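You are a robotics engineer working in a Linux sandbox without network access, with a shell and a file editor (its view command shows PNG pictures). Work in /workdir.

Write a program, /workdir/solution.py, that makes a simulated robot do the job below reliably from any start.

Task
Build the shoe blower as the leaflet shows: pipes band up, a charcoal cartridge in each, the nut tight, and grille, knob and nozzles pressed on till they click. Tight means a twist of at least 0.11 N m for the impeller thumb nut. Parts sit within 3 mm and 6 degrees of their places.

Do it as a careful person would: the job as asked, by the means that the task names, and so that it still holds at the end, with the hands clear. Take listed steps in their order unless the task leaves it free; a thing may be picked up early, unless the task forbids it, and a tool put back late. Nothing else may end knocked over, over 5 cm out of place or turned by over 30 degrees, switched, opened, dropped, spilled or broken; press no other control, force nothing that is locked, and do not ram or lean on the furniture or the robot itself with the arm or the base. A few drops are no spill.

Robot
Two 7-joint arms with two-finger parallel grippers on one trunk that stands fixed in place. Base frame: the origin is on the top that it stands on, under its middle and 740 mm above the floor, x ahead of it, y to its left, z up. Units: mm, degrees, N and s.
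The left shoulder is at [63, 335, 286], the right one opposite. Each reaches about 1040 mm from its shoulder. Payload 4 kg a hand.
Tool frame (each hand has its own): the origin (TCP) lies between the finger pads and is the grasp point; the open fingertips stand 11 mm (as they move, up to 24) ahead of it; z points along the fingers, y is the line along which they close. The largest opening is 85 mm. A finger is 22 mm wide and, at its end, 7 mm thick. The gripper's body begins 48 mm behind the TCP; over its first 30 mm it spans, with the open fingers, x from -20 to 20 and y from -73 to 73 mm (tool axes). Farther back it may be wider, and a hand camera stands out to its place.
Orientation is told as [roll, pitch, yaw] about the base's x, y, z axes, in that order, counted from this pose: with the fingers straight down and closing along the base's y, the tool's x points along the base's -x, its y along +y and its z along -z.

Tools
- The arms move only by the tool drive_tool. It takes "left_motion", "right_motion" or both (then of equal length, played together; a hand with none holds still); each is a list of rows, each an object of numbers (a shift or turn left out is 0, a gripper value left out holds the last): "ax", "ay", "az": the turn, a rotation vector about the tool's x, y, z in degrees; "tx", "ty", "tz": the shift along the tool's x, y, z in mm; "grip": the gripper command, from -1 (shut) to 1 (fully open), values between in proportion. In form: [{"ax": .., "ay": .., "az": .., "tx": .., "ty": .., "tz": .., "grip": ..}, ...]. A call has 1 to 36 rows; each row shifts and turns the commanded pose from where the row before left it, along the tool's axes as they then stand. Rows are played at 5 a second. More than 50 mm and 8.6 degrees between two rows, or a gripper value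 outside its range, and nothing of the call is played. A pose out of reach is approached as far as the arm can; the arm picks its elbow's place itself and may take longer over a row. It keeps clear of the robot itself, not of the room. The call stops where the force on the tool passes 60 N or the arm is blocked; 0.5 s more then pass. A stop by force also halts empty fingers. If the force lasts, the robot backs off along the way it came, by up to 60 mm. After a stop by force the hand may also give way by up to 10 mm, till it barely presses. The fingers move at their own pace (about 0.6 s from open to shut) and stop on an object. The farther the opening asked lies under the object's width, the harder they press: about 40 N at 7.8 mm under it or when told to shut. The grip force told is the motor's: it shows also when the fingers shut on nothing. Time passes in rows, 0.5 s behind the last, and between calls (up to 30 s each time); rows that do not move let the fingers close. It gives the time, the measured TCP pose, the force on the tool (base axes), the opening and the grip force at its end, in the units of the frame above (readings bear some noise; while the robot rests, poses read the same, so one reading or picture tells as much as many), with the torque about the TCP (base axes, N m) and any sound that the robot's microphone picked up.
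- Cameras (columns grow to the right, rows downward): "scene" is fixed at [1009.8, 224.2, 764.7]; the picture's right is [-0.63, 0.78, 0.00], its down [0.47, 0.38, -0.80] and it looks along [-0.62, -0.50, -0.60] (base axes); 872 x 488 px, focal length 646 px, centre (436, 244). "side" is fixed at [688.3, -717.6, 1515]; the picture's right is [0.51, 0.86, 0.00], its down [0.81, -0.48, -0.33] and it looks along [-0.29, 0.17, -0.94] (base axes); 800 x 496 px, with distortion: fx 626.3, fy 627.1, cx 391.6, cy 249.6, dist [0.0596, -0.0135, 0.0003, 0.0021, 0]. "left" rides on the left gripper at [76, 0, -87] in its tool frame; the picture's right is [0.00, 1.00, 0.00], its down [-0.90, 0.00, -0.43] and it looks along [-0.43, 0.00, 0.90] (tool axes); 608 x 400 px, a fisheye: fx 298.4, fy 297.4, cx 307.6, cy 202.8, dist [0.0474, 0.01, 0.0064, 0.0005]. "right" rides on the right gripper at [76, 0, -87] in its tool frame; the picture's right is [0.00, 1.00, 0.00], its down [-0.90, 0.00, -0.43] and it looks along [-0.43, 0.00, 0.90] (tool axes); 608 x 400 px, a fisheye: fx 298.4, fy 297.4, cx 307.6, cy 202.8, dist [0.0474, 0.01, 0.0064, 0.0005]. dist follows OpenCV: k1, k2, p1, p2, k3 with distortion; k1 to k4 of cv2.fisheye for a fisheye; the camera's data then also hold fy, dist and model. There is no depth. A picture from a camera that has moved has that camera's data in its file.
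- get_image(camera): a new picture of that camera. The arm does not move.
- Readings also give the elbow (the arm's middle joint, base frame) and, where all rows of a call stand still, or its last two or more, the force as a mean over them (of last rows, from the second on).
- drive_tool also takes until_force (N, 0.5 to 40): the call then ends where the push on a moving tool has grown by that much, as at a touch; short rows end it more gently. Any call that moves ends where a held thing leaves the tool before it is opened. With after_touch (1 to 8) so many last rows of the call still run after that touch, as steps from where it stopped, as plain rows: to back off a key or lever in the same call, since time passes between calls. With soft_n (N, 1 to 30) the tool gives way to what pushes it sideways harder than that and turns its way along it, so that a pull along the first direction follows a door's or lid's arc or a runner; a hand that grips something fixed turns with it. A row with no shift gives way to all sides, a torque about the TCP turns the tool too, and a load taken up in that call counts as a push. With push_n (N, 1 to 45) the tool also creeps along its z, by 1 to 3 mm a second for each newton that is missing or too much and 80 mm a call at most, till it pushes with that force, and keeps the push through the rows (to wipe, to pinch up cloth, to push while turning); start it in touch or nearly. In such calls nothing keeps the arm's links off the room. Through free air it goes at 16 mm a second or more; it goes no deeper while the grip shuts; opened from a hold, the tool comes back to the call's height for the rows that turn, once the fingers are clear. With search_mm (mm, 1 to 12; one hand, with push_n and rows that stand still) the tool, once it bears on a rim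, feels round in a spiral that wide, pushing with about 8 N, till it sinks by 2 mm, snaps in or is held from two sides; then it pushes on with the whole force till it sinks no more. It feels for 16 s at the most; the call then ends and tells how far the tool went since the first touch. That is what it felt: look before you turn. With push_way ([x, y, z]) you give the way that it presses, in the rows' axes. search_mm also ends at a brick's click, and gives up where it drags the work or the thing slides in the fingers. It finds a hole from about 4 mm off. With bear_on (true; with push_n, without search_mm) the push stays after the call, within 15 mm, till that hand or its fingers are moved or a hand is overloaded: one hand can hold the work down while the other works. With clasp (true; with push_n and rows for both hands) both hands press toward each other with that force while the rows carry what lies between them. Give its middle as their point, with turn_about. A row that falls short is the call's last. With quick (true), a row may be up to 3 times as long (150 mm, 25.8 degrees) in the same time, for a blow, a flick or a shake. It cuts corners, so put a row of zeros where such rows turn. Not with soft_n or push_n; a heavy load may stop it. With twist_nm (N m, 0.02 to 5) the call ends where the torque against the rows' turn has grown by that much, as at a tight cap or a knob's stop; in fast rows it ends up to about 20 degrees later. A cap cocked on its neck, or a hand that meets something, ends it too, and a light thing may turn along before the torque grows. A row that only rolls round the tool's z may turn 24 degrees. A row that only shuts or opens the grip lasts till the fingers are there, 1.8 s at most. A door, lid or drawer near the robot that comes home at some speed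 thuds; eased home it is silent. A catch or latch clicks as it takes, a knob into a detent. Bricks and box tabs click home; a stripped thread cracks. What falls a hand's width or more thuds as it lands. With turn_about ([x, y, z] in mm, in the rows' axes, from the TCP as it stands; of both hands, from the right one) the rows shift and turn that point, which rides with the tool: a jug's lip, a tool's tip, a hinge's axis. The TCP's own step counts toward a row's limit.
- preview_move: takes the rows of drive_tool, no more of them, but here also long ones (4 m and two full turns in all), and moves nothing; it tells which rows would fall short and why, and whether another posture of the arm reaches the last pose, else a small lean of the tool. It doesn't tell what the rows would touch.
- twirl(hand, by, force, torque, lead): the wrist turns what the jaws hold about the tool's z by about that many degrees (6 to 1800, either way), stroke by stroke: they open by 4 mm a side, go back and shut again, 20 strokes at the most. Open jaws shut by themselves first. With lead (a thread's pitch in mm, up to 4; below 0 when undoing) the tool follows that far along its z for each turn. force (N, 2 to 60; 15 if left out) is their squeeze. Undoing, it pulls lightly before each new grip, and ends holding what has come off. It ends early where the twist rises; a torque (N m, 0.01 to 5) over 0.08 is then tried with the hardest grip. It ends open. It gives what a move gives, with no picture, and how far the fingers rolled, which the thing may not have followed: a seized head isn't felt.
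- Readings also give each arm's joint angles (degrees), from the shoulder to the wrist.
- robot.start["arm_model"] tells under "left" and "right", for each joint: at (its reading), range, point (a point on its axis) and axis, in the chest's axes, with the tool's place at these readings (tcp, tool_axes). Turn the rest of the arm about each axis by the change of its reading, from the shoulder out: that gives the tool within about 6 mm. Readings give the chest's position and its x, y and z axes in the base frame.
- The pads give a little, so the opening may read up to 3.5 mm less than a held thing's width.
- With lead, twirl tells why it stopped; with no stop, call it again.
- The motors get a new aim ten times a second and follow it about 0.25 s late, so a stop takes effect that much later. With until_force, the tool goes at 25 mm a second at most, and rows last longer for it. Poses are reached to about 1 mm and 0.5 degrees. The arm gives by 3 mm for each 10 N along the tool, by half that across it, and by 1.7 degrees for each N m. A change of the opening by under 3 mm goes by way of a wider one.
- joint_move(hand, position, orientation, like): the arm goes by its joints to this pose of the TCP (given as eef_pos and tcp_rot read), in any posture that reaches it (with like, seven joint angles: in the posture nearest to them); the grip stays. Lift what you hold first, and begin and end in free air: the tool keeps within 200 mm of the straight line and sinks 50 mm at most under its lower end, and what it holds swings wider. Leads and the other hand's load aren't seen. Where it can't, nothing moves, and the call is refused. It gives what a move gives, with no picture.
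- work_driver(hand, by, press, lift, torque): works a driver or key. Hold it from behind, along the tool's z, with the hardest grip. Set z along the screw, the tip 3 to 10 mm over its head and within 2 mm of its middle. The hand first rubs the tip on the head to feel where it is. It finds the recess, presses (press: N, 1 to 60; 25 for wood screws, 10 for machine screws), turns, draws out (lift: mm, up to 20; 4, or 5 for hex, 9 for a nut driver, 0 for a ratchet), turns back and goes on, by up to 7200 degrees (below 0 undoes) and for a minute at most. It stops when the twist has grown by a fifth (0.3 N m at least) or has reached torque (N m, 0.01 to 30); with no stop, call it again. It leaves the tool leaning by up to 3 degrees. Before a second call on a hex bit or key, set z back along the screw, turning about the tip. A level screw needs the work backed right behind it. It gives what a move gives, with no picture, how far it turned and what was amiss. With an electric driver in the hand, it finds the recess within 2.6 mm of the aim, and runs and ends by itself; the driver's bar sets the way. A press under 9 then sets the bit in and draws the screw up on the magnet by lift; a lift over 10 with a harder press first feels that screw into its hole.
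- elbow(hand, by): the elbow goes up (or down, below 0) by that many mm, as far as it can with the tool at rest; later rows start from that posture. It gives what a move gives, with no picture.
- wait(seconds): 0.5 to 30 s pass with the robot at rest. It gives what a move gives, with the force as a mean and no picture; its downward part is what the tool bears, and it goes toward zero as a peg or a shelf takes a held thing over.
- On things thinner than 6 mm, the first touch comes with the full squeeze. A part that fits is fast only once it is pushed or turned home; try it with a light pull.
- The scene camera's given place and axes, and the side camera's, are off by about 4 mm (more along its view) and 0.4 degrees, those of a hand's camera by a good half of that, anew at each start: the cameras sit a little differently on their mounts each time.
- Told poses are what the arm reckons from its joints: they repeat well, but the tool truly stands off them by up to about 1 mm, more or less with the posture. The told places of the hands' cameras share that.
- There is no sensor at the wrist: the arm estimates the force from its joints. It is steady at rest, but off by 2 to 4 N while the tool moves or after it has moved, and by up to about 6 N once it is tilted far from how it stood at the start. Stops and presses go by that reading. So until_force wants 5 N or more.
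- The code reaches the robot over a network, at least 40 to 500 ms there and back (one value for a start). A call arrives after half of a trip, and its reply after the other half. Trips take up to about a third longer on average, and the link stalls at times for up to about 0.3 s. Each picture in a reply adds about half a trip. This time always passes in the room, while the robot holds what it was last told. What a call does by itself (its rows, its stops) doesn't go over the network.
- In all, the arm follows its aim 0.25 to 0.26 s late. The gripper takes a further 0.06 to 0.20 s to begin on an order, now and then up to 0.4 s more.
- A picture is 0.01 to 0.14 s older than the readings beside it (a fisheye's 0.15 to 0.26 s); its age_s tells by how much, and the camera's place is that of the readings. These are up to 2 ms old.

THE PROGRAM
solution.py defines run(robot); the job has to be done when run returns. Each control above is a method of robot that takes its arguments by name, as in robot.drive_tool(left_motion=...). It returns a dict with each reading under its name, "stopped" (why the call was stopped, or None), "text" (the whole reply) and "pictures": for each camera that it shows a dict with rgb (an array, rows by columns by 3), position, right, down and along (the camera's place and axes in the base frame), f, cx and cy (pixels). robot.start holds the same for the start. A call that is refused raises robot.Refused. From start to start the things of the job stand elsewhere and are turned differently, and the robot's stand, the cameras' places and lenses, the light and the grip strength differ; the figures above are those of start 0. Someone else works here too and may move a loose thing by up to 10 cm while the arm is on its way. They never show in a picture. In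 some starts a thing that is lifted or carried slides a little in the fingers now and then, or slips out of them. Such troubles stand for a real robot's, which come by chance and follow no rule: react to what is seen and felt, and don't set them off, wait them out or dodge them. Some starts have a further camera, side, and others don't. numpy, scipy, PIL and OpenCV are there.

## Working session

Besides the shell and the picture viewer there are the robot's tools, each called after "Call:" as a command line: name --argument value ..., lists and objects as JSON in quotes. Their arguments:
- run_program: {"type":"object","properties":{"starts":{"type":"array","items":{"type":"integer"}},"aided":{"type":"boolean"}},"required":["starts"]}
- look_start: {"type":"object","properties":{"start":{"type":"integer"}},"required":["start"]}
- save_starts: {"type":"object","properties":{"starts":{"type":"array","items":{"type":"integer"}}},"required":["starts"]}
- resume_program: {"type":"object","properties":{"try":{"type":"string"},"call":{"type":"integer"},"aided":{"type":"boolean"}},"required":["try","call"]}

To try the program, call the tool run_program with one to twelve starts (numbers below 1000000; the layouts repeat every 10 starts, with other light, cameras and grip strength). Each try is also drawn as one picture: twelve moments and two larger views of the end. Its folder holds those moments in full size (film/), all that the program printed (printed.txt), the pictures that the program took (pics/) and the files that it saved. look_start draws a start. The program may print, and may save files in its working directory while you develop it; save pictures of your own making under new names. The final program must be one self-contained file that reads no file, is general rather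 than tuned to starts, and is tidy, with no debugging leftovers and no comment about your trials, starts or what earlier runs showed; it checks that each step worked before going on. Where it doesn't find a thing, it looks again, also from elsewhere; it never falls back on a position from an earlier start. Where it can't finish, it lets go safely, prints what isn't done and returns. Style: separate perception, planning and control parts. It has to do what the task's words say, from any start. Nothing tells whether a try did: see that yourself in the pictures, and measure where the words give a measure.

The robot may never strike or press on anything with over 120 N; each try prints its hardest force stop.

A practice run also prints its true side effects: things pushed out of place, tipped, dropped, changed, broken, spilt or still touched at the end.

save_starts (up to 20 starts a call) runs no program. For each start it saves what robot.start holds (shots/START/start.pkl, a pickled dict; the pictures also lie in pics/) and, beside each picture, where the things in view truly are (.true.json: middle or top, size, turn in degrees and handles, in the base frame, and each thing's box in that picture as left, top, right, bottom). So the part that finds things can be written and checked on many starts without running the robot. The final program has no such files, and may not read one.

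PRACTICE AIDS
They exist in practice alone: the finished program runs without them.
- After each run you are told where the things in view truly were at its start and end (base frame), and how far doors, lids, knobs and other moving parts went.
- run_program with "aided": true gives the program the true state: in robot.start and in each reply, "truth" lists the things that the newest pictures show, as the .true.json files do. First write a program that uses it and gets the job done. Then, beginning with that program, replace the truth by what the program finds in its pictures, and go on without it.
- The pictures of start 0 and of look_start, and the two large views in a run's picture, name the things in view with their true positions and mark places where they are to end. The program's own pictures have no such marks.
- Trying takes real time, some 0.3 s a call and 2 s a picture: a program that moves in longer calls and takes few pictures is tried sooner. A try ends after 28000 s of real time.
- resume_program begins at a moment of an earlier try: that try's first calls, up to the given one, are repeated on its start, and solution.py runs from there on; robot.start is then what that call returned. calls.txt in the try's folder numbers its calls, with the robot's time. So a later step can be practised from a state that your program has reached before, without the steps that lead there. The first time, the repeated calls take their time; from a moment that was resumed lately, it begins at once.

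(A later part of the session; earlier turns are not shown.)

```bash
cd /workdir; cat src/00_head.py src/10_kit.py src/20_perception.py
```

```text
"""Builds the shoe blower in the leaflet's order.

Units are mm, degrees, N and s; places are in the robot's base frame.
The file has five parts: the kit, perception, planning, control and the job.
"""
from contextlib import suppress
from dataclasses import dataclass, field, replace
from functools import cache, cached_property, partial
from itertools import combinations, product

import cv2
import numpy as np
from scipy.spatial.transform import Rotation


class Trouble(Exception):
    """A step that did not work out."""


def turn(axis, degrees):
    return Rotation.from_euler(axis, degrees, degrees=True).as_matrix()


def wrap(degrees):
    return (degrees + 180.0) % 360.0 - 180.0


def bearing(vector):
    return np.degrees(np.arctan2(vector[1], vector[0]))


def toward(degrees):
    angle = np.radians(degrees)
    return np.stack([np.cos(angle), np.sin(angle), np.zeros_like(angle)], -1)


def point(xy, z):
    return np.array([xy[0], xy[1], z], float)


def gap(a, b):
    """Level distance between two places."""
    return float(np.hypot(a[0] - b[0], a[1] - b[1]))


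UP = np.array([0.0, 0.0, 1.0])


# ------------------------------------------------------------------ The kit

# How the picture changes across an edge.
ANY, BRIGHTER, DARKER, REDDER, GREENER = 0, 1, -1, 2, -2


@dataclass(frozen=True)
class Kind:
    """A kind of part. All of them are round and stand on their foot."""
    name: str
    colour: str
    profile: tuple       # its outer shape from the foot up, as radius and height
    face: tuple          # radii at which its top shows its colour
    tips: float          # height of the fingertips over its foot when it is gripped
    mouth: float         # height of its foot where it first meets its mate
    seat: float          # height of its foot when it is home
    rims: tuple = ()     # edges on its top: radius, depth, and the step from inside to outside
    sole: tuple = ()     # the same for its underside
    bands: tuple = ()    # edges on its wall: height, and the step from above to below
    foot: float = 0.0    # height of its foot where it is laid out
    sunk: float = 0.0    # how much of it its mate hides
    squash: float = 0.0  # how much narrower the fingers may make it
    clicks: bool = False
    touch: float = 9.0   # the push with which it is tried on its mate

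    @cached_property
    def radius(self):
        return max(radius for radius, _ in self.profile)

    @cached_property
    def height(self):
        return self.profile[-1][1]

    @cached_property
    def shoulder(self):
        """Height at which its upright wall ends."""
        return max(z for radius, z in self.profile if radius > self.radius - 1.5)

    def rest(self, tilt):
        """How high its middle is over what it rests on, at this tilt."""
        angle = np.radians(tilt)
        return max(radius * abs(np.sin(angle)) + (self.height / 2 - z) * np.cos(angle) for radius, z in self.profile)


def drum(radius, height, lower_bevel, upper_bevel):
    return ((radius - lower_bevel, 0), (radius, lower_bevel),
            (radius, height - upper_bevel), (radius - upper_bevel, height))


def dome(radius, bottom, top):
    return tuple((radius * np.cos(angle), bottom + (top - bottom) * np.sin(angle))
                 for angle in np.linspace(0, 1.5, 16))


IMPELLER = Kind("impeller", "red", drum(22.8, 18, 0.1, 0.1), face=(5, 14, 21), tips=5, mouth=90, seat=61,
                rims=((19.3, 0, ANY), (6.85, 0, ANY), (3.25, 0, BRIGHTER)), sole=((3.25, 0, BRIGHTER),))
NUT = Kind("nut", "pale", drum(10.9, 12, 0.3, 0.55), face=(6, 8), tips=3, mouth=90, seat=85,
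           rims=((3.05, 0, BRIGHTER),), sole=((3.05, 0, BRIGHTER),))
COWL = Kind("cowl", "dark", drum(28.9, 46, 1.2, 0.4), face=(22, 26.5), tips=25, mouth=91, seat=58,
            rims=((20.6, 4, ANY),), sole=((24.8, 0, ANY),), sunk=7)
PAD = Kind("filter pad", "yellow", drum(24.45, 14, 0.45, 0.9), face=(6, 14, 21), tips=5.8, mouth=104, seat=99.5,
           sunk=4, squash=15)
GRILLE = Kind("grille", "teal", drum(28.75, 14, 0.1, 0.2), face=(5, 13, 20, 26.5), tips=3, mouth=114, seat=104,
              rims=((25.35, 0, BRIGHTER), (21.4, 0, DARKER), (18.15, 0, BRIGHTER), (14.4, 0, DARKER),
                    (11.2, 0, BRIGHTER)),
              sole=((25.35, 0, BRIGHTER), (18.15, 11, BRIGHTER), (14.4, 11, DARKER), (11.2, 11, BRIGHTER)),
              clicks=True)
KNOB = Kind("knob", "dark", drum(14.9, 18, 0.55, 1.4), face=(4, 9, 12.5), tips=2.5, mouth=74, seat=60,
            sole=((3.1, 0, BRIGHTER),), clicks=True, touch=13.0)
PIPE = Kind("pipe", "grey", drum(15.95, 130, 1.4, 0.1), face=(14.2,), tips=96, mouth=78, seat=58,
            rims=((12.35, 0, BRIGHTER),), sole=((12.35, 0, BRIGHTER),), bands=((104.2, REDDER), (112.1, GREENER)),
            foot=10, sunk=20)
CARTRIDGE = Kind("cartridge", "dark", drum(11.7, 40, 1.5, 0.8), face=(4, 9), tips=28, mouth=188, seat=162,
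                 bands=((6.85, BRIGHTER), (33.35, DARKER), (38.6, BRIGHTER)), sunk=26)
NOZZLE = Kind("nozzle", "teal", ((20.5, 0), *dome(20, 27.4, 46)), face=(6, 12, 17), tips=6, mouth=193, seat=178,
              sole=((16.2, 0, BRIGHTER),), clicks=True)
KINDS = (IMPELLER, NUT, COWL, PAD, GRILLE, KNOB, PIPE, CARTRIDGE, NOZZLE)

# The base in its own frame: x along the row of sockets, y toward them.
DECK_Z, DECK_HALF = 58.0, np.array([155.0, 83.0])
FAN, TIMER = (-45.0, -38.0), (85.0, -38.0)
SOCKETS = [(x, 47.8) for x in (-117.0, -39.0, 39.0, 117.0)]
RING_RADIUS, RING_Z, SHAFT_Z = 33.3, 64.3, 90.0
SOCKET_BORE, SOCKET_RADIUS, SOCKET_Z = 16.2, 21.0, 78.1

# The leaflet's steps: which part goes where on the base.
STEPS = ([(kind, FAN) for kind in (IMPELLER, NUT, COWL, PAD, GRILLE)] + [(KNOB, TIMER)]
         + [(kind, socket) for kind in (PIPE, CARTRIDGE, NOZZLE) for socket in SOCKETS])
NUT_HOME, NUT_TURNS = 79.0, 6


@dataclass(eq=False)
class Part:
    kind: Kind
    at: np.ndarray       # middle of its foot
    score: float = 1.0

    @property
    def column(self):
        """The upright cylinder that it fills: x, y, radius, bottom, top."""
        return (*self.at[:2], self.kind.radius, self.at[2], self.at[2] + self.kind.height)


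@dataclass(frozen=True)
class Stray:
    """A part that has fallen and lies anyhow."""
    kind: Kind
    middle: np.ndarray
    axis: np.ndarray     # from its foot to its top

    @property
    def foot(self):
        return self.middle - self.kind.height / 2 * self.axis

    @property
    def tilt(self):
        return np.degrees(np.arccos(np.clip(self.axis[2], -1, 1)))

    @property
    def floor(self):
        """Height of its lowest point."""
        return self.middle[2] - self.kind.rest(self.tilt)


@dataclass(frozen=True)
class Base:
    at: np.ndarray
    yaw: float

    def place(self, xy, z=0.0):
        return self.at + turn("z", self.yaw) @ point(xy, z)

    def distance(self, points):
        """How far these points are from its body, which is taken as wide as its skirt."""
        own = (points - self.at) @ turn("z", self.yaw)
        return np.linalg.norm(np.maximum(np.abs(own) - (*DECK_HALF, DECK_Z), 0), axis=-1)


def tip_ahead(opening):
    """How far the fingertips stand ahead of the TCP."""
    return 24.3 - 13.3 * (opening / 85.0) ** 2.5


def gripper_shapes(opening):
    """Convex shapes that enclose the gripper, by their corners in the tool frame."""
    half, tip = opening / 2, tip_ahead(opening)
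    finger = [(11, half, tip), (11, half + 7, tip), (14, half + 21, tip - 28), (14, half, tip - 55)]
    links = [(20, half, tip - 38), (20, half + 42, tip - 38), (20, 75, -65), (20, half, -65)]
    palm = [(20, 0, -47), (20, 75, -47), (40, 75, -75), (40, 0, -75)]
    return [np.array([(face * x, side * y, z) for x, y, z in shape for face in (-1, 1)])
            for shape in (finger, links, palm) for side in (-1, 1)]


# --------------------------------------------------------------- Perception

BLOOM = 0.55     # pixels by which a burnt-out surface spreads over its edge


def ramp(x, low, high):
    return np.clip((x - low) / (high - low), 0.0, 1.0)


def circle(count):
    return toward(np.arange(count) * 360.0 / count)


class View:
    """One picture of a hand's fisheye camera, with the camera's geometry."""

    def __init__(self, picture, mount, wood):
        self.rgb, self.wood = picture["rgb"], wood
        self.focal = np.array([picture["f"], picture["fy"]])
        self.centre = np.array([picture["cx"], picture["cy"]])
        self.dist = np.array(picture["dist"])
        self.told_at = np.array(picture["position"], float)
        axes = np.column_stack([picture[name] for name in ("right", "down", "along")])
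        self.told_axes = Rotation.from_matrix(axes).as_matrix()
        self.remount(mount)
        self.free = np.zeros(self.rgb.shape[:2], np.uint8)
        self.free[4:-4, 4:-4] = 1

    def remount(self, mount):
        """Corrects the told place of the camera by a shift and a turn in its own axes."""
        self.at = self.told_at + self.told_axes @ mount[:3]
        self.axes = self.told_axes @ Rotation.from_rotvec(mount[3:], degrees=True).as_matrix()

    def _stretch(self, angle):
        return 1.0 + sum(k * angle ** (2 * n + 2) for n, k in enumerate(self.dist))

    def project(self, points):
        seen = (points - self.at) @ self.axes
        side = np.hypot(seen[..., 0], seen[..., 1]) + 1e-9
        angle = np.arctan2(side, seen[..., 2])
        return seen[..., :2] * (angle * self._stretch(angle) / side)[..., None] * self.focal + self.centre

    def rays(self, pixels):
        flat = (pixels - self.centre) / self.focal
        side = angle = np.linalg.norm(flat, axis=-1) + 1e-9
        for _ in range(6):
            angle = side / self._stretch(angle)
        return np.column_stack([flat * (np.sin(angle) / side)[:, None], np.cos(angle)]) @ self.axes.T

    def lift(self, pixels, z):
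        """Where the rays of these pixels come down to the height z."""
        rays = self.rays(pixels)
        return self.at + rays * ((z - self.at[2]) / np.minimum(rays[:, 2], -1e-3))[:, None]

    def hide(self, points, margin=3):
        """Takes the outline round these points out of use."""
        hull = cv2.convexHull(np.clip(self.project(points), -2000, 2000).astype(np.int32))
        cv2.fillConvexPoly(self.free, hull, 0)
        cv2.polylines(self.free, [hull], True, 0, 2 * margin)

    def hide_hand(self, at, axes, opening):
        for corners in gripper_shapes(opening):
            self.hide(at + corners @ axes.T)

    def hide_part(self, kind, foot, axes):
        self.hide(foot + np.vstack([radius * circle(24) + z * UP for radius, z in kind.profile]) @ axes.T)

    def read(self, image, points):
        """The image's values at these points, nan where it does not show them."""
        u, v = np.moveaxis(np.rint(self.project(points)).astype(int), -1, 0)
        u, v = np.clip(u, 0, image.shape[1] - 1), np.clip(v, 0, image.shape[0] - 1)
        return np.where(self.free[v, u] > 0, image[v, u], np.nan)

    @cached_property
    def tones(self):
        """Logarithms of red over green, of blue over green and of green."""
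        logs = np.log(cv2.GaussianBlur(self.rgb.astype(np.float32), (0, 0), 0.7) + 3)
        return np.dstack([logs[..., 0] - logs[..., 1], logs[..., 2] - logs[..., 1], logs[..., 1]])

    @cached_property
    def colours(self):
        """How far each pixel has each colour, judged against the table's wood."""
        red, blue, light = np.moveaxis(self.tones - self.wood, -1, 0)
        maps = {"red": ramp(red, 0.1, 0.22),
                "yellow": ramp(0.3 * ramp(self.rgb[..., 1], 245.0, 252.0) - blue, 0.2, 0.32) * ramp(light, 0.1, 0.3),
                "teal": ramp(-red, 0.33, 0.45) * ramp(-blue, -0.5, -0.4) * ramp(-self.tones[..., 0], 0.08, 0.16)}
        plain = 1 - np.max(list(maps.values()), axis=0)
        maps["grey"] = plain * np.maximum(ramp(2.06 * blue - 1.76 * red, 0.5, 0.8), ramp(-light, 0.8, 1.1))
        maps["dark"] = maps["grey"] * (1 - ramp(light, 0.15, 0.35))
        maps["pale"] = maps["grey"] * ramp(light, 0.0, 0.2)
        maps["wood"] = plain - maps["grey"]
        return maps

    @cached_property
    def glare(self):
        """How far each pixel is burnt out."""
        return cv2.GaussianBlur(ramp(self.rgb, 240.0, 252.0).mean(-1).astype(np.float32), (0, 0), 0.7)

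    @cached_property
    def grain(self):
        return np.abs(cv2.Laplacian(self.tones[..., 2].copy(), cv2.CV_32F))

    @cached_property
    def slopes(self):
        """The picture's slopes to the right and downward, raised where it is dark."""
        smooth = cv2.GaussianBlur(self.rgb.astype(np.float32), (0, 0), 0.7)
        gain = np.sqrt(138 / (cv2.GaussianBlur(smooth.mean(-1), (0, 0), 6) + 10))[..., None]
        return [cv2.Scharr(smooth, cv2.CV_32F, dx, 1 - dx, scale=1 / 32) * gain for dx in (1, 0)]

    @cached_property
    def texture(self):
        """The way that the edges run at each pixel, whichever side is the brighter."""
        du, dv = self.slopes
        doubled = np.dstack([(du ** 2 - dv ** 2).mean(-1), (2 * du * dv).mean(-1)])
        size = np.sqrt(np.linalg.norm(doubled, axis=-1, keepdims=True)) + 4
        return doubled * np.minimum(size, 12) / size ** 2

    def edge_strength(self, pixels, normals, steps):
        """Strength of the edges across the normals, for pixels given as edges by samples by 2."""
        grid = pixels.astype(np.float32)
        du, dv = (cv2.remap(slope, grid, None, cv2.INTER_CUBIC) for slope in self.slopes)
        across = du * normals[:, None, :1] + dv * normals[:, None, 1:]
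        sizes, signs = np.abs(steps)[:, None], np.sign(steps)[:, None]
        return np.select([sizes == BRIGHTER, sizes == REDDER],
                         [signs * across.mean(-1), signs * (across[..., 0] - across[..., 1])],
                         np.sqrt((across ** 2).mean(-1)))


def wood_tone(views):
    """The table's colour, from the brown pixels around the robot's foot."""
    grid = np.stack(np.meshgrid(np.arange(0, 450, 6.0), np.arange(-600, 600, 6.0), 0.0), -1).reshape(-1, 3)
    tones = np.vstack([np.column_stack([view.read(view.tones[..., k], grid) for k in range(3)])
                       for view in views])
    brown = tones[tones[:, 0] - tones[:, 1] > 0.3]
    if len(brown) < 200:
        raise Trouble("the table is not in view")
    return np.median(brown, axis=0)


def share(values, unseen=0.0):
    """Mean over the last axis, with a given value for what is not seen."""
    return np.where(np.isnan(values), unseen, values).mean(-1)


def blocked(eye, points, columns):
    """Which of the points are hidden from the eye by upright cylinders."""
    hidden = np.zeros(len(points), bool)
    rays = eye - points
    for x, y, radius, bottom, top in columns:
        first, last = (np.clip((z - points[:, 2]) / rays[:, 2], 0, 1) for z in (bottom, top))
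        offset = (x, y) - points[:, :2]
        nearest = (offset * rays[:, :2]).sum(1) / ((rays[:, :2] ** 2).sum(1) + 1e-9)
        miss = offset - np.clip(nearest, first, last)[:, None] * rays[:, :2]
< truncated lines 355-466 >
... across[:, None]
    shift += BLOOM * np.diff(cv2.remap(view.glare, sides.astype(np.float32), None, cv2.INTER_LINEAR))[:, 0]
    return outline[found], (pixels + shift[:, None] * across)[found], across[found], len(outline)


def fit(views, outline_of, at, axes, spread, reaches, mount=None):
    """Fits a thing's pose to its edges in the views, and the camera's mount too if one is given.

    spread tells how far it may be shifted along each of its axes and turned about each; 0 fixes that.
    """
    spread = np.r_[spread, np.zeros(6) if mount is None else (3, 3, 3, 0.3, 0.3, 0.3)]
    state, loose = np.r_[np.zeros(6), np.zeros(6) if mount is None else mount], np.flatnonzero(spread)

    def posed(values):
        return at + axes @ values[:3], axes @ turn("xyz", values[3:6])

    def misfit(values):
        (origin, frame), errors = posed(values), []
        for view, (samples, pixels, across, _) in zip(views, traces):
            if mount is not None:
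                view.remount(values[6:])
            errors.append(((view.project(origin + samples[:, :3] @ frame.T) - pixels) * across).sum(1))
        return np.concatenate(errors)

    for reach in reaches:
        origin, frame = posed(state)
        outlines = [outline_of((view.at - origin) @ frame) for view in views]
        traces = [trace(view, outline, origin, frame, reach) for view, outline in zip(views, outlines)]
        for _ in range(3):
            errors = misfit(state)
            slopes = np.column_stack([(misfit(state + 1e-3 * np.eye(12)[k]) - errors) / 1e-3 for k in loose])
            weights = 1 / (1 + (errors / (0.25 * reach)) ** 2) ** 2
            prior = 1 / spread[loose] ** 2
            state[loose] -= np.linalg.solve(slopes.T @ (slopes * weights[:, None]) + np.diag(prior),
                                            slopes.T @ (weights * errors) + prior * state[loose])
        errors = misfit(state)
    shown = sum(count for *_, count in traces)
    return Fit(*posed(state), state[6:], (np.abs(errors) < 0.7).sum() / max(shown, 1),
               shown / max(sum(map(len, outlines)), 1))


def top_face(kind, feet):
    """Points all over the tops of parts that stand at these places."""
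    return (feet[:, None] + (0.6 * kind.shoulder + 0.4 * kind.height) * UP
            + np.vstack([radius * circle(16) for radius in kind.face]))


def colour_match(view, kind, feet):
    """How well the colours on and around each of these places suit a part that stands there."""
    around, own, faces = circle(16), view.colours[kind.colour], top_face(kind, feet)
    face, tops = share(view.read(own, faces)), faces.mean(1, keepdims=True)
    margin = 2.0 + 0.008 * np.linalg.norm(view.at - tops, axis=2, keepdims=True)
    nearer = (view.at - feet) @ around.T > kind.radius + margin[..., 0]
    outside = np.where(nearer[..., None], feet[:, None], tops) + (kind.radius + margin) * around
    on_wood = share(view.read(view.colours["wood"], outside), 0.3)
    way = (view.at - feet) * (1, 1, 0)
    distance = np.linalg.norm(way, axis=1)
    overhead = distance - kind.radius < 0.25 * (view.at[2] - tops[:, 0, 2])

    def wall(image, heights):
        return view.read(image, (feet + kind.radius * way / distance[:, None])[:, None] + np.outer(heights, UP))

    if kind is PIPE:
        band = share(wall(view.colours["teal"], np.linspace(106, 110, 5)))
        body = share(wall(own, (30, 50, 70, 90, 100, 122)), 0.7)
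        return face * np.where(overhead, np.maximum(ramp(on_wood, 0.2, 0.6), band), ramp(band, 0, 0.5) * body)
    if kind is CARTRIDGE:
        light = np.nan_to_num(wall(view.tones[..., 2], (34.5, 36, 37.5, 22)))
        face = face * np.where(overhead, 0.8, ramp(light[:, :3].max(1) - light[:, 3], 0.3, 0.6))
    if kind is NOZZLE:
        face = face * (1 - ramp(np.median(np.nan_to_num(view.read(view.grain, faces)), axis=1), 0.045, 0.09))
    return face * (1 - share(view.read(own, outside), 0.3)) * ramp(on_wood, 0.15, 0.55)


def strongest(view, outline_of, at, axes, shifts, tilts=(0.0,)):
    """Of these shifts along a thing's axes and tilts about its y, the pose with the strongest edges."""
    outline = outline_of((view.at - at) @ axes)
    _, across = pictured(view, outline, at, axes)
    waist, poses = outline[:, 2].mean() * UP, []
    shifts = np.array(list(product(*shifts)), float) @ axes.T
    for tilt in tilts:
        frame = axes @ turn("y", tilt)
        feet = at + (axes - frame) @ waist + shifts
        points = feet + (outline[:, :3] @ frame.T)[:, None]
        strength = view.edge_strength(view.project(points), across, outline[:, 9])
        scores = np.nansum(np.sqrt(np.clip(strength, 0, 25)) * view.read(view.free, points), axis=0)
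        poses.append((scores.max(), feet[scores.argmax()], frame))
    return max(poses, key=lambda pose: pose[0])[1:]


def measure_part(view, kind, at, reach, sunk=0.0):
    """Fits an upright part that stands within reach of this foot."""
    outline, steps = partial(part_outline, kind, sunk=sunk), np.linspace(-reach, reach, 15)
    at, axes = strongest(view, outline, at, np.eye(3), (steps, steps, [0]))
    return fit([view], outline, at, axes, (10, 10, 0.3, 0, 0, 0), (2.5, 1.5, 1.5))


class Hold:
    """A part in the fingers, whose y lies along their closing. It is followed from picture to picture."""

    def __init__(self, kind, view, foot, axes, opening):
        self.kind, self.origin, self.opening = kind, foot, opening
        model = partial(part_outline, kind, narrowed=opening / (2 * kind.radius) if kind.squash else 1.0)
        foot, axes = strongest(view, model, foot, axes, (np.linspace(-1.5, 1.5, 11), np.linspace(-2.4, 2.4, 17), [0]))
        found = fit([view], model, foot, axes, (5, 5, 0.3, 0, 0, 0), (2.5, 1.5, 1.5))
        self.edges, pixels, _, _ = trace(view, model((view.at - found.at) @ axes), found.at, axes, 1.5)
        depths = np.linalg.norm(found.at + self.edges[:, :3] @ axes.T - view.at, axis=1, keepdims=True)
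        self.edges[:, :3] = (view.at + depths * view.rays(pixels) - found.at) @ axes
        self._keep(view, found)

    def outline(self, _eye):
        """Its edges just as they showed when it was gripped."""
        return self.edges

    @property
    def tilt(self):
        """How far its top leans toward the camera's side."""
        return np.degrees(np.arctan2(-self.axes[2, 0], self.axes[2, 2]))

    def _keep(self, view, found):
        """Keeps its pose in a view and its looks in the picture, and takes it out of that view."""
        self.foot, self.axes = found.at, found.axes
        self.in_view = (found.at - view.at) @ view.axes, view.axes.T @ found.axes
        free = view.free.copy()
        view.hide_part(self.kind, self.foot, self.axes)
        self.pixels = np.nonzero(free[:-8] > view.free[:-8])
        self.looks = view.texture[self.pixels]

    def _shifted(self, view):
        """Whether it looks more like itself two or more pixels up or down the picture."""
        (rows, columns), shifts = self.pixels, np.arange(-8, 9)
        likeness = (view.texture[rows + shifts[:, None], columns] * self.looks).sum((1, 2))
        return abs(shifts[likeness.argmax()]) >= 2

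    def track(self, view):
        """Finds the part in a new view, where it may have slid or tilted, and takes it out of that view."""
        self.foot, self.axes = view.at + view.axes @ self.in_view[0], view.axes @ self.in_view[1]
        best = fit([view], self.outline, self.foot, self.axes, (0.01, 0.01, 0, 0, 0, 0), (1.5,))
        if self._shifted(view) or (self.kind is PIPE and best.support < 0.75):
            along, down, none = np.arange(-12, 12, 0.5), np.arange(-16, 8, 0.8), np.zeros(1)
            for xs, tilts in ((none, none), (along, none), (along, np.arange(-24, 25, 2))):
                foot, axes = strongest(view, self.outline, self.foot, self.axes, (xs, none, down), tilts)
                slid = fit([view], self.outline, foot, axes, (xs.max(), 2, 5, 0, tilts.max(), 0), (2.5, 1.5, 1.5))
                best = slid if slid.support > max(best.support + 0.15, 0.5) else best
            self._keep(view, best)
        else:
            view.hide_part(self.kind, self.foot, self.axes)


def find_kind(view, kind):
    """The parts of one kind that a view shows upright, as they are laid out."""
    rows, columns = np.nonzero(view.free[::2, ::2])
    feet = view.lift(2.0 * np.column_stack([columns, rows]), kind.foot + kind.shoulder) - kind.shoulder * UP
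    drop = view.at[2] - kind.foot - kind.height
    feet = feet[np.linalg.norm((feet - view.at)[:, :2], axis=1) < 1.3 * drop]
    probes = feet[:, None] + kind.shoulder * UP + kind.face[-1] * circle(6)
    feet = feet[share(view.read(view.colours[kind.colour], probes)) > 0.55]
    scores = colour_match(view, kind, feet)
    parts = []
    for _ in range(12):
        if len(feet) == 0 or scores.max() < 0.45:
            break
        at, score = feet[scores.argmax()], scores.max()
        scores = scores * (np.linalg.norm(feet - at, axis=1) > kind.radius)
        found = measure_part(view, kind, at, 4.5)
        if found.support > 0.35 and found.seen > 0.7:
            parts.append(Part(kind, point(found.at, kind.foot), 2 * score * min(found.support + 0.3, 1) - 1))
    return parts


def find_parts(view, base, columns):
    """The upright parts that a view shows beside the base; each spot goes to the kind that suits it best."""
    kept = []
    for part in sorted((p for kind in KINDS for p in find_kind(view, kind)), key=lambda p: -p.score):
        top = part.at + part.kind.shoulder * UP
        sight = np.linspace(top, view.at, 100)
        covered = blocked(view.at, np.array([top, top + 3 * UP]), columns + [p.column for p in kept]).any()
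        if part.score > 0 and not covered and base.distance(sight).min() > 0 and base.distance(part.at) > 5:
            kept.append(part)
    return kept


def search_base(view):
    """The likeliest place of the base in a view: a pale oblong with a dark fan on it."""
    cell, half = 3.0, 260
    steps = cell * np.arange(-half, half + 1)
    grid = np.stack(np.meshgrid(view.at[0] + steps, view.at[1] + steps, 0.0), -1)[:, :, 0]
    pale = view.read(view.colours["pale"], grid + DECK_Z * UP)
    clear = np.fmax(1 - pale, 1 - view.read(view.colours["pale"], grid))
    maps = [np.nan_to_num(2 * layer - 1).astype(np.float32) for layer in (pale, clear, 1 - pale)]
    corners = np.array([(1, 1), (-1, 1), (-1, -1), (1, -1), (1, 1)])

    def border(grow):
        ends = corners * (DECK_HALF + grow)
        return np.vstack([np.linspace(a, b, int(gap(a, b) / 16), endpoint=False) for a, b in zip(ends, ends[1:])])

    probes = [np.vstack([border(-6), np.add(FAN, 43 * circle(16)[:, :2])]), border(5),
              FAN + np.vstack([18 * circle(8), 31 * circle(8)])[:, :2]]
    span = half - 62
    window = slice(half - span, half + span + 1)
    best, best_score = None, -np.inf
    for yaw in np.arange(0, 360, 3.0):
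        score = np.zeros((2 * span + 1,) * 2, np.float32)
        for layer, spots, weight in zip(maps, probes, (1.0, 1.0, 0.5)):
            for dx, dy in np.rint(spots @ turn("z", yaw)[:2, :2].T / cell).astype(int):
                score += layer[window.start + dy:window.stop + dy,
                               window.start + dx:window.stop + dx] * (weight / len(spots))
        if score.max() > best_score:
            row, column = np.unravel_index(score.argmax(), score.shape)
            best, best_score = Base(grid[window, window][row, column], yaw), score.max()
    return best


def measure_base(view, base, columns, rough=False):
    """Fits the base, which stands near this place and carries these columns. A rough fit forgives the mount."""
    outline, steps = partial(base_outline, columns), np.arange(-15, 15.1, 1.5)
    at, axes = strongest(view, outline, base.at, turn("z", base.yaw), (steps, steps, [0]))
    spread = (50, 50, 5, 0.5, 0.5, 20) if rough else (50, 50, 0.5, 0, 0, 20)
    return fit([view], outline, at, axes, spread, (7.0, 4.0, 2.0, 1.5))


def measure_mount(views, base):
    """Fits the bare base and the camera's mount to views from all round."""
    apparent = [measure_base(view, base, []) for view in views]
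    middle = point(np.mean([seen.at for seen in apparent], axis=0), 0)
    shift = np.mean([point(middle - seen.at, 0) @ view.axes for view, seen in zip(views, apparent)], axis=0)
    return fit(views, partial(base_outline, []), middle, apparent[0].axes, (50, 50, 0.5, 0, 0, 20),
               (7.0, 4.0, 2.0, 1.5), np.r_[shift, 0, 0, 0])


@dataclass
class Bench:
    """What is known of the things on the table."""
    base: Base = None
    loose: list = field(default_factory=list)
    pegs: list = field(default_factory=list)      # columns of the rack's bare pegs
    done: list = field(default_factory=list)      # the steps that are done

    @property
    def mounted(self):
        """Columns of the mounted parts, in the base's own frame."""
        return [Part(kind, point(spot, NUT_HOME if kind is NUT else kind.seat)).column for kind, spot in self.done]

    @property
    def fixtures(self):
        """Columns of all that stands on the base."""
        own = self.mounted + [(*xy, SOCKET_RADIUS, DECK_Z, SOCKET_Z) for xy in SOCKETS]
        own += [(*FAN, RING_RADIUS, DECK_Z, RING_Z), (*FAN, 3, DECK_Z, SHAFT_Z), (*TIMER, 3, DECK_Z, KNOB.mouth)]
        return [(*self.base.place((x, y))[:2], *rest) for x, y, *rest in own]

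    @property
    def columns(self):
        return self.fixtures + self.pegs + [part.column for part in self.loose]

    @property
    def tallest(self):
        return max([PIPE.foot + PIPE.height] + [top for *_, top in self.mounted])

    def known(self, kind):
        return [part for part in self.loose if part.kind is kind]

    def lacks(self, kind):
        """How many more parts of this kind the remaining steps need than are known."""
        return sum(step[0] is kind and step not in self.done for step in STEPS) - len(self.known(kind))

    def forget(self, kind, at):
        self.loose = [part for part in self.loose if part.kind is not kind or gap(part.at, at) > kind.radius]

    def note(self, view):
        """Brings the loose parts up to date with a view, and returns those that it shows."""
        self.loose = [part for part in self.loose
                      if share(view.read(view.colours["wood"], top_face(part.kind, part.at[None])))[0] < 0.6]
        seen = find_parts(view, self.base, self.fixtures)
        for new in seen:
            for old in self.loose:
                if gap(old.at, new.at) < 0.8 * (old.kind.radius + new.kind.radius):
                    if old.kind is new.kind:
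                        old.score, new.score = 0, min(old.score + new.score, 2)
                    else:
                        old.score, new.score = old.score - new.score, new.score - old.score
            self.loose = [part for part in self.loose + [new] if part.score > 0]
        return seen
```

```bash
cd /workdir; sed -n 150,272p src/20_perception.py; cat src/25_strays.py
```

```text
    rays = eye - points
    for x, y, radius, bottom, top in columns:
        first, last = (np.clip((z - points[:, 2]) / rays[:, 2], 0, 1) for z in (bottom, top))
        offset = (x, y) - points[:, :2]
        nearest = (offset * rays[:, :2]).sum(1) / ((rays[:, :2] ** 2).sum(1) + 1e-9)
        miss = offset - np.clip(nearest, first, last)[:, None] * rays[:, :2]
        hidden |= (last > first + 1e-3) & (np.linalg.norm(miss, axis=1) < radius + 1.5)
    return hidden


# An outline is an array of edge samples in a thing's own frame. Each row holds
# the point, the tangent, the outward normal and the step that the picture makes outward.

def edge_rows(points, tangents, normals, step):
    return np.column_stack([points, np.broadcast_to(tangents, points.shape),
                            np.broadcast_to(normals, points.shape), np.full(len(points), step)])


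def ring_edge(xy, radius, z, step):
    normals = circle(int(np.clip(3 * radius, 16, 60)))
    return edge_rows(point(xy, z) + radius * normals, np.cross(UP, normals), normals, step)


def facing(edge, eye):
    """Which samples have their outer side toward the eye."""
    return ((eye - edge[:, :3]) * edge[:, 6:9]).sum(1) > 0


def part_outline(kind, eye, sunk=0.0, narrowed=1.0):
    """The edges that a part shows to an eye, above the height sunk: its contour, its rims and its bands."""
    normals = circle(int(np.clip(4 * kind.radius, 48, 80)))
    radii, heights = np.array([(0, 0), *kind.profile, (0, kind.height)]).T
    front = np.diff(heights) * ((normals @ eye)[:, None] - radii[1:]) > np.diff(radii) * (eye[2] - heights[1:])
    side, corner = np.nonzero(front[:, :-1] != front[:, 1:])
    edges = [edge_rows(radii[corner + 1, None] * normals[side] + heights[corner + 1, None] * UP,
                       np.cross(UP, normals[side]), normals[side], ANY)]
    if gap(eye, (0, 0)) > kind.radius + 8:
        aside = np.degrees(np.arccos(kind.radius / gap(eye, (0, 0))))
        wall = np.outer(np.arange(3, kind.shoulder - 2, 4.0), UP)
        edges += [edge_rows(kind.radius * normal + wall, UP, normal, ANY)
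                  for normal in toward(bearing(eye) + np.array([aside, -aside]))]
    if eye[2] > kind.height + 30:
        edges += [ring_edge((0, 0), radius, kind.height - depth, step) for radius, depth, step in kind.rims]
    if eye[2] < -30:
        edges += [ring_edge((0, 0), radius, depth, step) for radius, depth, step in kind.sole]
    for z, step in kind.bands:
        band = ring_edge((0, 0), kind.radius, z, step)
        band = band[facing(band, eye - 15 * band[:, 6:9])]
        edges.append(edge_rows(band[:, :3], band[:, 3:6], -UP, step))
    edges = np.vstack(edges)
    edges[:, [1, 4]] *= narrowed
    return edges[edges[:, 2] >= sunk]


def base_outline(columns, eye):
    """The edges that the base shows to an eye; columns are the parts mounted on it."""
    ring = ring_edge(FAN, RING_RADIUS, RING_Z, BRIGHTER)
    ring_foot = ring_edge(FAN, RING_RADIUS, DECK_Z + 0.3, BRIGHTER)
    edges = [ring[~facing(ring, eye)], ring_foot[facing(ring_foot, eye)],
             ring_edge(FAN, 24.75, DECK_Z + 0.3, BRIGHTER)]
    for axis in (0, 1):
        for side in (-1, 1):
            normal, tangent = side * np.eye(3)[axis], np.eye(3)[1 - axis]
            along = np.arange(8 - DECK_HALF[1 - axis], DECK_HALF[1 - axis] - 8, 4.0)
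            points = normal * (DECK_HALF[axis] - 1.0) + along[:, None] * tangent + (DECK_Z - 2.5) * UP
            edge = edge_rows(points, tangent, normal, DARKER)
            edges.append(edge[~facing(edge, eye + 12 * normal)])
    edges = np.vstack(edges)
    edges = [edges[~blocked(eye, edges[:, :3], [(*xy, SOCKET_RADIUS, DECK_Z, SOCKET_Z) for xy in SOCKETS])]]
    for xy in SOCKETS:
        hole = ring_edge(xy, 12.3, DECK_Z, BRIGHTER)
        mouth = hole[:, :3] + (eye - hole[:, :3]) * (SOCKET_Z - DECK_Z) / (eye[2] - DECK_Z)
        edges += [hole[np.linalg.norm(mouth[:, :2] - xy, axis=1) < SOCKET_BORE - 1.5],
                  ring_edge(xy, SOCKET_BORE, SOCKET_Z, BRIGHTER)]
    edges = np.vstack(edges)
    return edges[~blocked(eye, edges[:, :3], columns)]


@dataclass
class Fit:
    at: np.ndarray
    axes: np.ndarray
    mount: np.ndarray
    support: float       # share of the outline in view that lies on an edge
    seen: float          # share of the outline that is in view

    @property
    def as_base(self):
        return Base(point(self.at, 0), bearing(self.axes[:, 0]))


def pictured(view, outline, at, axes):
    """The pixels of an outline in this pose, and the way that leads outward across it at each."""
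    points, tangents, normals = at + outline[:, :3] @ axes.T, outline[:, 3:6] @ axes.T, outline[:, 6:9] @ axes.T
    pixels = view.project(points)
    across = (view.project(points + 0.2 * tangents) - pixels)[:, ::-1] * (1, -1)
    across /= np.linalg.norm(across, axis=1, keepdims=True) + 1e-12
    return pixels, across * np.sign((across * (view.project(points + 0.2 * normals) - pixels)).sum(1))[:, None]


def trace(view, outline, at, axes, reach):
    """Looks for an outline's edges within reach pixels of where they are due.

    Returns the samples that have one, its pixels, the way across it, and how many samples are in view.
    """
    outline = outline[~np.isnan(view.read(view.free, at + outline[:, :3] @ axes.T))]
    if len(outline) == 0:
        return outline, np.zeros((0, 2)), np.zeros((0, 2)), 0
    pixels, across = pictured(view, outline, at, axes)
    steps = np.arange(-reach - 0.5, reach + 0.51, 0.5)
    strength = view.edge_strength(pixels[:, None] + steps[:, None] * across[:, None], across, outline[:, 9])
    before, here, after = strength[:, :-2], strength[:, 1:-1], strength[:, 2:]
    peaks = np.where((here >= before) & (here > after), here, 0)
    row, best = np.arange(len(outline)), (peaks * (1 - 0.5 * (steps[1:-1] / reach) ** 2)).argmax(1)
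    a, b, c = before[row, best], here[row, best], after[row, best]
    shift = steps[1:-1][best] + 0.25 * (a - c) / np.minimum(a - 2 * b + c, -1e-6)
    found = peaks[row, best] > 3.0
    sides = pixels[:, None] + (shift[:, None] + (-2.5, 2.5))[..., None] * across[:, None]
    shift += BLOOM * np.diff(cv2.remap(view.glare, sides.astype(np.float32), None, cv2.INTER_LINEAR))[:, 0]
    return outline[found], (pixels + shift[:, None] * across)[found], across[found], len(outline)


def fit(views, outline_of, at, axes, spread, reaches, mount=None):


def attitudes(kind, tilts):
    """Pairs of a tilt and the bearing that the top has tilted toward, close enough for a part of this kind."""
    count = max(20, kind.height / 2.5)
    return [(tilt, direction) for tilt in tilts for direction in
            np.linspace(0, 360, max(round(count * np.sin(np.radians(tilt))), 1), endpoint=False)]


def tilted_outline(kind, tilt, eye):
    """The outline of a part that has tilted toward x, about its middle."""
    axes, half = turn("y", tilt), kind.height / 2 * UP
    edges = part_outline(kind, eye @ axes + half)
    edges[:, :3] -= half
    edges[:, :9] = (edges[:, :9].reshape(-1, 3) @ axes.T).reshape(-1, 9)
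    return edges


@cache
def skin(kind):
    """Points all over a part, from its middle, and their normals, each as long as its patch is large."""
    radii, heights = np.array([(0, 0), *kind.profile, (0, kind.height)]).T
    length = np.r_[0, np.cumsum(np.hypot(np.diff(radii), np.diff(heights)))]
    marks = np.linspace(0, length[-1], 25)
    r, z = (np.interp(marks, length, values)[:, None, None] for values in (radii, heights - kind.height / 2))
    points = r[1::2] * circle(12) + z[1::2] * UP
    normals = r[1::2] * (np.diff(z[::2], axis=0) * circle(12) - np.diff(r[::2], axis=0) * UP)
    return points.reshape(-1, 3), normals.reshape(-1, 3)


def likeness(view, kind, middles, tilt, direction):
    """How well a patch of the kind's colour, and no more of it, matches a part at each of these middles."""
    points, normals = (values @ (turn("z", direction) @ turn("y", tilt)).T for values in skin(kind))
    shown = np.maximum((view.at - middles) @ normals.T, 0)
    inner, outer = (np.nan_to_num(view.read(view.colours[kind.colour], middles[:, None] + scale * points), nan=0.3)
                    for scale in (0.95, 1.41))
    return 2 * (shown * (inner - outer)).sum(1) / shown.sum(1)


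def fit_stray(views, kind, middle, tilt, direction, rise):
    """Fits a part of about this pose to its edges; rise tells how far it may be off in height."""
    outline, steps = partial(tilted_outline, kind, tilt), np.linspace(-6, 6, 9)
    middle, axes = strongest(views[0], outline, middle, turn("z", direction), (steps, steps, [0]))
    spread = (5, 5, rise, 0, 6 * (tilt % 90 > 0), 10 * (tilt % 180 > 0))
    found = fit(views, outline, middle, axes, spread, (6.0, 4.0, 2.5, 1.5))
    count = found.seen * sum(len(outline((view.at - found.at) @ found.axes)) for view in views)
    return Stray(kind, found.at, found.axes @ turn("y", tilt)[:, 2]), found.support, count


def spot_strays(view, kind, base, columns):
    """Places apart from the columns at which a view may show a fallen part of this kind, the likeliest first."""
    pixels = 3.0 * np.argwhere((view.free * view.colours[kind.colour])[::3, ::3] > 0.5)[:, ::-1]
    x, y, radius, _, top = np.array(columns, float).T
    size, poses = np.hypot(kind.radius, kind.height / 2), []
    for tilt, floor in product((0, 90), (0, DECK_Z)):
        middles = view.lift(pixels, floor + kind.rest(tilt))
        taken = (np.hypot(middles[:, :1] - x, middles[:, 1:2] - y) < radius) & (middles[:, 2:] < top)
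        on_deck = base.distance(middles * (1, 1, 0)) == 0
        on_wood = share(view.read(view.colours["wood"], middles[:, None] + 1.4 * size * circle(16))) > 0.35
        close = np.linalg.norm(middles - view.at, axis=1) < 1.6 * view.at[2]
        middles = middles[(on_deck if floor else on_wood & ~on_deck) & close & ~taken.any(1)]
        for attitude in attitudes(kind, [tilt]):
            scores = likeness(view, kind, middles, *attitude)
            poses += [(score, middle, *attitude) for score, middle in zip(scores, middles) if score > 0.55]
    poses.sort(key=lambda pose: -pose[0])
    rated = []
    while poses and len(rated) < 8:
        score, middle, *_ = poses[0]
        alike = {pose[2:]: pose[1] for pose in reversed(poses) if gap(pose[1], middle) < size}
        poses = [pose for pose in poses if gap(pose[1], middle) >= size]
        stray, support, _ = max((fit_stray([view], kind, at, *attitude, 0.2) for attitude, at in alike.items()),
                                key=lambda entry: entry[1])
        rated.append((score * support, stray.middle))
    return sorted(rated, key=lambda entry: -entry[0])


def measure_stray(views, kind, near, expected=UP):
    """Fits a part that lies anyhow near this place to views from two sides. Of like ends, it takes the expected."""
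    lying = product(attitudes(kind, range(18, 180, 18)), (0, DECK_Z))
    standing = product(attitudes(kind, (0, 180)), (DECK_Z, *range(0, 200, 5)))
    poses = []
    for (tilt, direction), floor in (*lying, *standing):
        middle = point(near, floor + kind.rest(tilt))
        for step in (10, 5, 2.5, 1.2):
            middles = middle + step * np.vstack([np.zeros(3), circle(8)])
            scores = np.mean([likeness(view, kind, middles, tilt, direction) for view in views], axis=0)
            middle = middles[scores.argmax()]
        poses.append((scores.max(), middle, tilt, direction, floor))
    least, rated = max(0.7 * max(score for score, *_ in poses), 0.25), []
    for score, middle, tilt, direction, floor in (pose for pose in poses if pose[0] > least):
        propped = tilt % 90 > 0 or floor not in (0, DECK_Z)
        stray, support, count = fit_stray(views, kind, middle, tilt, direction, 1.5 if propped else 0.2)
        merit = (support - 0.4 - propped * (0.05 if kind is NOZZLE else 0.2)) * count + 2 * stray.axis @ expected
        rated.append((merit, support, score, stray))
    return sorted(rated, key=lambda entry: -entry[0])
```

```bash
cd /workdir; cat src/30_planning.py src/40_control.py
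```

```text
# ----------------------------------------------------------------- Planning

WRIST_BEHIND = 309.5             # from the TCP back to the wrist
WRIST_SPAN = (252.0, 722.0)      # how near to the shoulder and how far from it the wrist gets
POLE = [(0, 0, 75, 0, 120), (0, 0, 35, 0, 1000)]
LEANS = (0, 8, -8, 16, -16, 24, -24)
OPEN = 85.0

# Where the hand looks at the table from: distance and bearing from the shoulder, and height.
LOOKOUTS = [(400, 0, 330), (400, -55, 330), (400, 50, 330), (260, 50, 330), (550, 25, 300), (550, -25, 300),
            (260, -45, 330), (420, 72, 330), (560, 55, 300), (560, -60, 300), (640, 0, 270)]


@dataclass(frozen=True)
class Pose:
    """A pose of the TCP in which the fingers close along a level line."""
    at: np.ndarray
    heading: float       # bearing of the camera's side, counted on through full turns
    lean: float = 0.0    # of the wrist toward the camera's side

    @property
    def axes(self):
        return turn("z", self.heading) @ np.diag([1.0, -1.0, -1.0]) @ turn("y", -self.lean)

    def shifted(self, by):
        return replace(self, at=self.at + by)

    def raised(self, z):
        return replace(self, at=point(self.at, max(z, self.at[2])))


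@dataclass(frozen=True)
class Reach:
    """Where an arm gets to from its shoulder."""
    shoulder: np.ndarray

    def outward(self, at):
        return bearing(at - self.shoulder)

    def pose(self, distance, outward, z, roll=0.0):
        return Pose(point(self.shoulder + distance * toward(outward), z), outward + roll)

    def allows(self, pose):
        span = np.linalg.norm(pose.at - WRIST_BEHIND * pose.axes[:, 2] - self.shoulder)
        return WRIST_SPAN[0] < span < WRIST_SPAN[1]

    def lifted(self, pose):
        """The pose, raised as far as it takes to keep the wrist off the shoulder."""
        poses = (pose.shifted(rise * UP) for rise in range(0, 200, 10))
        return next(filter(self.allows, poses), pose)

    def way(self, start, goal, swing=False):
        """Poses from start to goal, a row apart: straight, or in a swing round the shoulder."""
        def spread(pose):
            xy = (gap(pose.at, self.shoulder), self.outward(pose.at)) if swing else pose.at[:2]
            return np.array([*xy, pose.at[2], pose.heading, pose.lean])

        def gather(a, b, z, heading, lean):
            return Pose(self.pose(a, b, z).at if swing else np.array([a, b, z]), heading, lean)

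        first, last = spread(start), spread(goal)
        moved = (last - first)[:3] * (1, np.radians(max(first[0], last[0])) if swing else 1, 1)
        count = max(np.linalg.norm(moved) / 35, np.linalg.norm((last - first)[3:]) / 7.5, 1)
        return [gather(*values) for values in np.linspace(first, last, int(np.ceil(count)) + 1)[1:]]


def hand_points(opening):
    """Points all over the gripper, its camera and the wrist, in the tool frame."""
    boxes = [((40, 100), (-25, 25), (-120, -70)), ((0, 82), (-48, 48), (-200, -140)),
             ((-42, 42), (-42, 42), (-260, -78))]
    shapes = gripper_shapes(opening) + [np.array(list(product(*box))) for box in boxes]
    return np.vstack([np.linspace(a, b, 5) for corners in shapes for a, b in combinations(corners, 2)])


def clearance(points, columns, base):
    """The least distance from the points to the columns and to the base."""
    x, y, radius, _, top = np.array(columns, float).T
    beside = np.hypot(points[:, :1] - x, points[:, 1:2] - y) - radius
    over = points[:, 2:] - top
    return min(np.hypot(np.maximum(beside, 0), np.maximum(over, 0)).min(), base.distance(points).min())


def grasp_pose(kind, foot, heading, lean):
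    """The pose in which the fingers hold an upright part that has its foot here."""
    angle = np.radians(lean)
    drop = tip_ahead(2 * kind.radius - kind.squash) * np.cos(angle) + 11 * abs(np.sin(angle))
    waist = (kind.tips + min(kind.shoulder, kind.tips + 36)) / 2
    z = kind.tips + drop
    return Pose(foot + z * UP + (z - waist) * np.tan(angle) * toward(heading), heading, lean)


def loose_opening(kind):
    """The opening with which the fingers pass a part on both sides."""
    return 2 * kind.radius + 14


def travel_height(bench, kind=None):
    """The height of the TCP at which the hand, with a part of this kind in it, clears everything."""
    return bench.tallest + 50 + (kind.tips if kind else 0)


def best_pose(reach, bench, kind, foot, lean):
    """The best pose with this lean to hold a part that has its foot here, after its merit."""
    others = [column for column in bench.columns if gap(column, foot) > 5] + POLE
    points, rated = hand_points(loose_opening(kind)), [(-np.inf, None)]
    for roll in range(-150, 151, 10):
        pose = grasp_pose(kind, foot, reach.outward(foot) + roll, lean)
        if reach.allows(pose) and reach.allows(pose.raised(travel_height(bench, kind))):
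            room = clearance(pose.at + points @ pose.axes.T, others, bench.base)
            rated.append((min(room, 12) + 3 * min(room - 4, 0) - abs(roll) / 40 - abs(lean) / 8, pose))
    return max(rated, key=lambda entry: entry[0])


def plan_grasp(reach, bench, parts, spot):
    """Chooses one of these parts, and a grasp with whose lean it can also be brought to its spot on the base."""
    kind, rated = parts[0].kind, []
    for lean in LEANS:
        placing, _ = best_pose(reach, bench, kind, bench.base.place(spot, kind.seat), lean)
        for part in parts:
            picking, pose = best_pose(reach, bench, kind, part.at, lean)
            rated.append((picking + placing + 5 * min(part.score, 1), part, pose))
    merit, part, pose = max(rated, key=lambda entry: entry[0])
    if merit == -np.inf:
        raise Trouble(f"the {kind.name} or its place is out of reach")
    return part, pose


def carrying_pose(hold, now, foot, heading):
    """The pose that stands the held part upright with its foot here, given the pose of its last picture."""
    pose = Pose(foot, heading, now.lean - hold.tilt)
    return pose.shifted(pose.axes @ now.axes.T @ (now.at - hold.foot))


def plan_stroke(reach, foot):
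    """The poses of one clockwise stroke round the nut; near the shoulder the wrist has to lean outward."""
    for lean, arc in product((0, 8, 16, 24), (90, 60, 37.5)):
        rolls = np.arange(arc, -arc - 1, -7.5)
        poses = [grasp_pose(NUT, foot, reach.outward(foot) + roll, lean) for roll in rolls]
        if all(map(reach.allows, poses)):
            return poses
    raise Trouble("the nut is out of reach")


class Aim:
    """Where a mouth is likeliest to be, given the places at which a part did not go in."""

    def __init__(self, guess):
        steps = np.arange(-3.5, 3.6, 0.1)
        self.places = point(guess, 0) + list(product(steps, steps, [0]))
        self.odds = self._near(guess, 0.85)

    def _near(self, at, spread):
        return np.exp(-((self.places - point(at, 0)) ** 2).sum(1) / (2 * spread ** 2))

    def missed(self, at):
        self.odds *= 1 - 0.75 * self._near(at, 0.65)

    @property
    def best(self):
        return self.places[self.odds.argmax()]


# ------------------------------------------------------------------ Control

class Dropped(Trouble):
    """The part has left the fingers."""


class Stuck(Trouble):
    """The arm does not get on from its posture."""


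class Arm:
    """One arm with its gripper. Every move starts from the measured pose."""

    def __init__(self, robot, side):
        self.robot, self.side, self.reading = robot, side, robot.start
        first, second = robot.start["arm_model"][side]["point"][:2]
        shoulder = point(first, second[2]) @ np.array(robot.start["chest axes"])
        self.reach = Reach(robot.start["chest position"] + shoulder)
        self.sounds = []

    def read(self, name):
        return self.reading[f"{self.side}_{name}"]

    @property
    def at(self):
        return np.array(self.read("eef_pos"), float)

    @property
    def axes(self):
        return turn("xyz", self.read("tcp_rot")) @ np.diag([-1.0, 1.0, -1.0])

    @property
    def pose(self):
        wound = self.reach.outward(self.at) + self.read("joint angles")[6] * (1 if self.side == "right" else -1)
        heading = wound + wrap(bearing(self.axes[:, 0]) - wound)
        return Pose(self.at, heading, -np.degrees(np.arcsin(self.axes[2, 0])))

    def play(self, rows, **limit):
        """Plays these rows; tells whether the given limit of force ended them."""
        self.reading = self.robot.drive_tool(**{f"{self.side}_motion": rows}, **limit)
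        self.sounds.append(str(self.reading.get("heard") or ""))
        stopped = self.reading["stopped"]
        if stopped and "left the tool" in stopped:
            raise Dropped("it slipped out of the fingers")
        if "out of reach" in self.reading["text"]:
            raise Stuck("the arm fell short of its pose")
        if stopped and not (limit and "asked" in stopped):
            raise Trouble(f"the arm was {stopped}")
        return bool(stopped)

    def follow(self, poses, opening=None, start=None):
        """Goes through these poses and comes to rest. A hand under load is told the pose that it was sent to."""
        at, axes, rows = (start or self).at, (start or self).axes, []
        for pose in poses + poses[-1:]:
            turned = Rotation.from_matrix(axes.T @ pose.axes).as_rotvec(degrees=True)
            rows.append(dict(zip(("tx", "ty", "tz", "ax", "ay", "az"),
                                 map(float, [*(pose.at - at) @ axes, *turned]))))
            at, axes = pose.at, pose.axes
        if opening is not None:
            rows[0]["grip"] = opening / 42.5 - 1
        for first in range(0, len(rows), 36):
            self.play(rows[first:first + 36])

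    def move(self, goal, opening=None):
        self.follow(self.reach.way(self.pose, goal), opening)

    def travel(self, goal, height, opening=None):
        """Goes to the goal by way of this height."""
        start, way = self.pose, self.reach.way
        up, over = start.raised(height), goal.raised(height)
        self.follow(way(start, up) + way(up, over, swing=True) + way(over, goal), opening)

    def shift(self, by, step=10.0, force=None):
        """Shifts the tool without turning it. With a force, tells whether a touch ended the move."""
        count = int(np.clip(np.ceil(np.linalg.norm(by) / step), 1, 35))
        rows = [dict(zip(("tx", "ty", "tz"), map(float, by @ self.axes / count)))] * count
        return self.play(rows + [{}], **({"until_force": force} if force else {}))

    def grip(self, opening):
        self.play([{"grip": opening / 42.5 - 1}])

    def clasp(self, opening):
        """Closes the fingers toward this opening and waits until they stand still."""
        with suppress(Dropped):
            self.grip(opening)
        for _ in range(5):
            before, self.reading = self.read("opening"), self.robot.wait(seconds=0.8)
            if abs(before - self.read("opening")) < 0.6:
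                break

    def twist(self, torque):
        """Gives what is between the fingers a short clockwise turn; tells whether it held against this torque."""
        self.reading = self.robot.twirl(hand=self.side, by=24, torque=torque)
        return "torque asked" in (self.reading["stopped"] or "")

    def holds(self, opening):
        """Whether the fingers still press on something of this width."""
        return self.read("opening") > opening - 4 and self.read("grasp_force") > 1.5

    def reset(self, pose):
        """Goes by the joints to this pose, in a posture like the one that the arm began in."""
        angles = Rotation.from_matrix(pose.axes @ np.diag([-1.0, 1.0, -1.0])).as_euler("xyz", degrees=True)
        like = [*self.robot.start[f"{self.side}_joint angles"][:6], 0.0]
        try:
            self.reading = self.robot.joint_move(hand=self.side, position=pose.at.tolist(),
                                                 orientation=angles.tolist(), like=like)
        except self.robot.Refused as refusal:
            raise Trouble(f"the arm is stuck: {refusal}") from refusal
```

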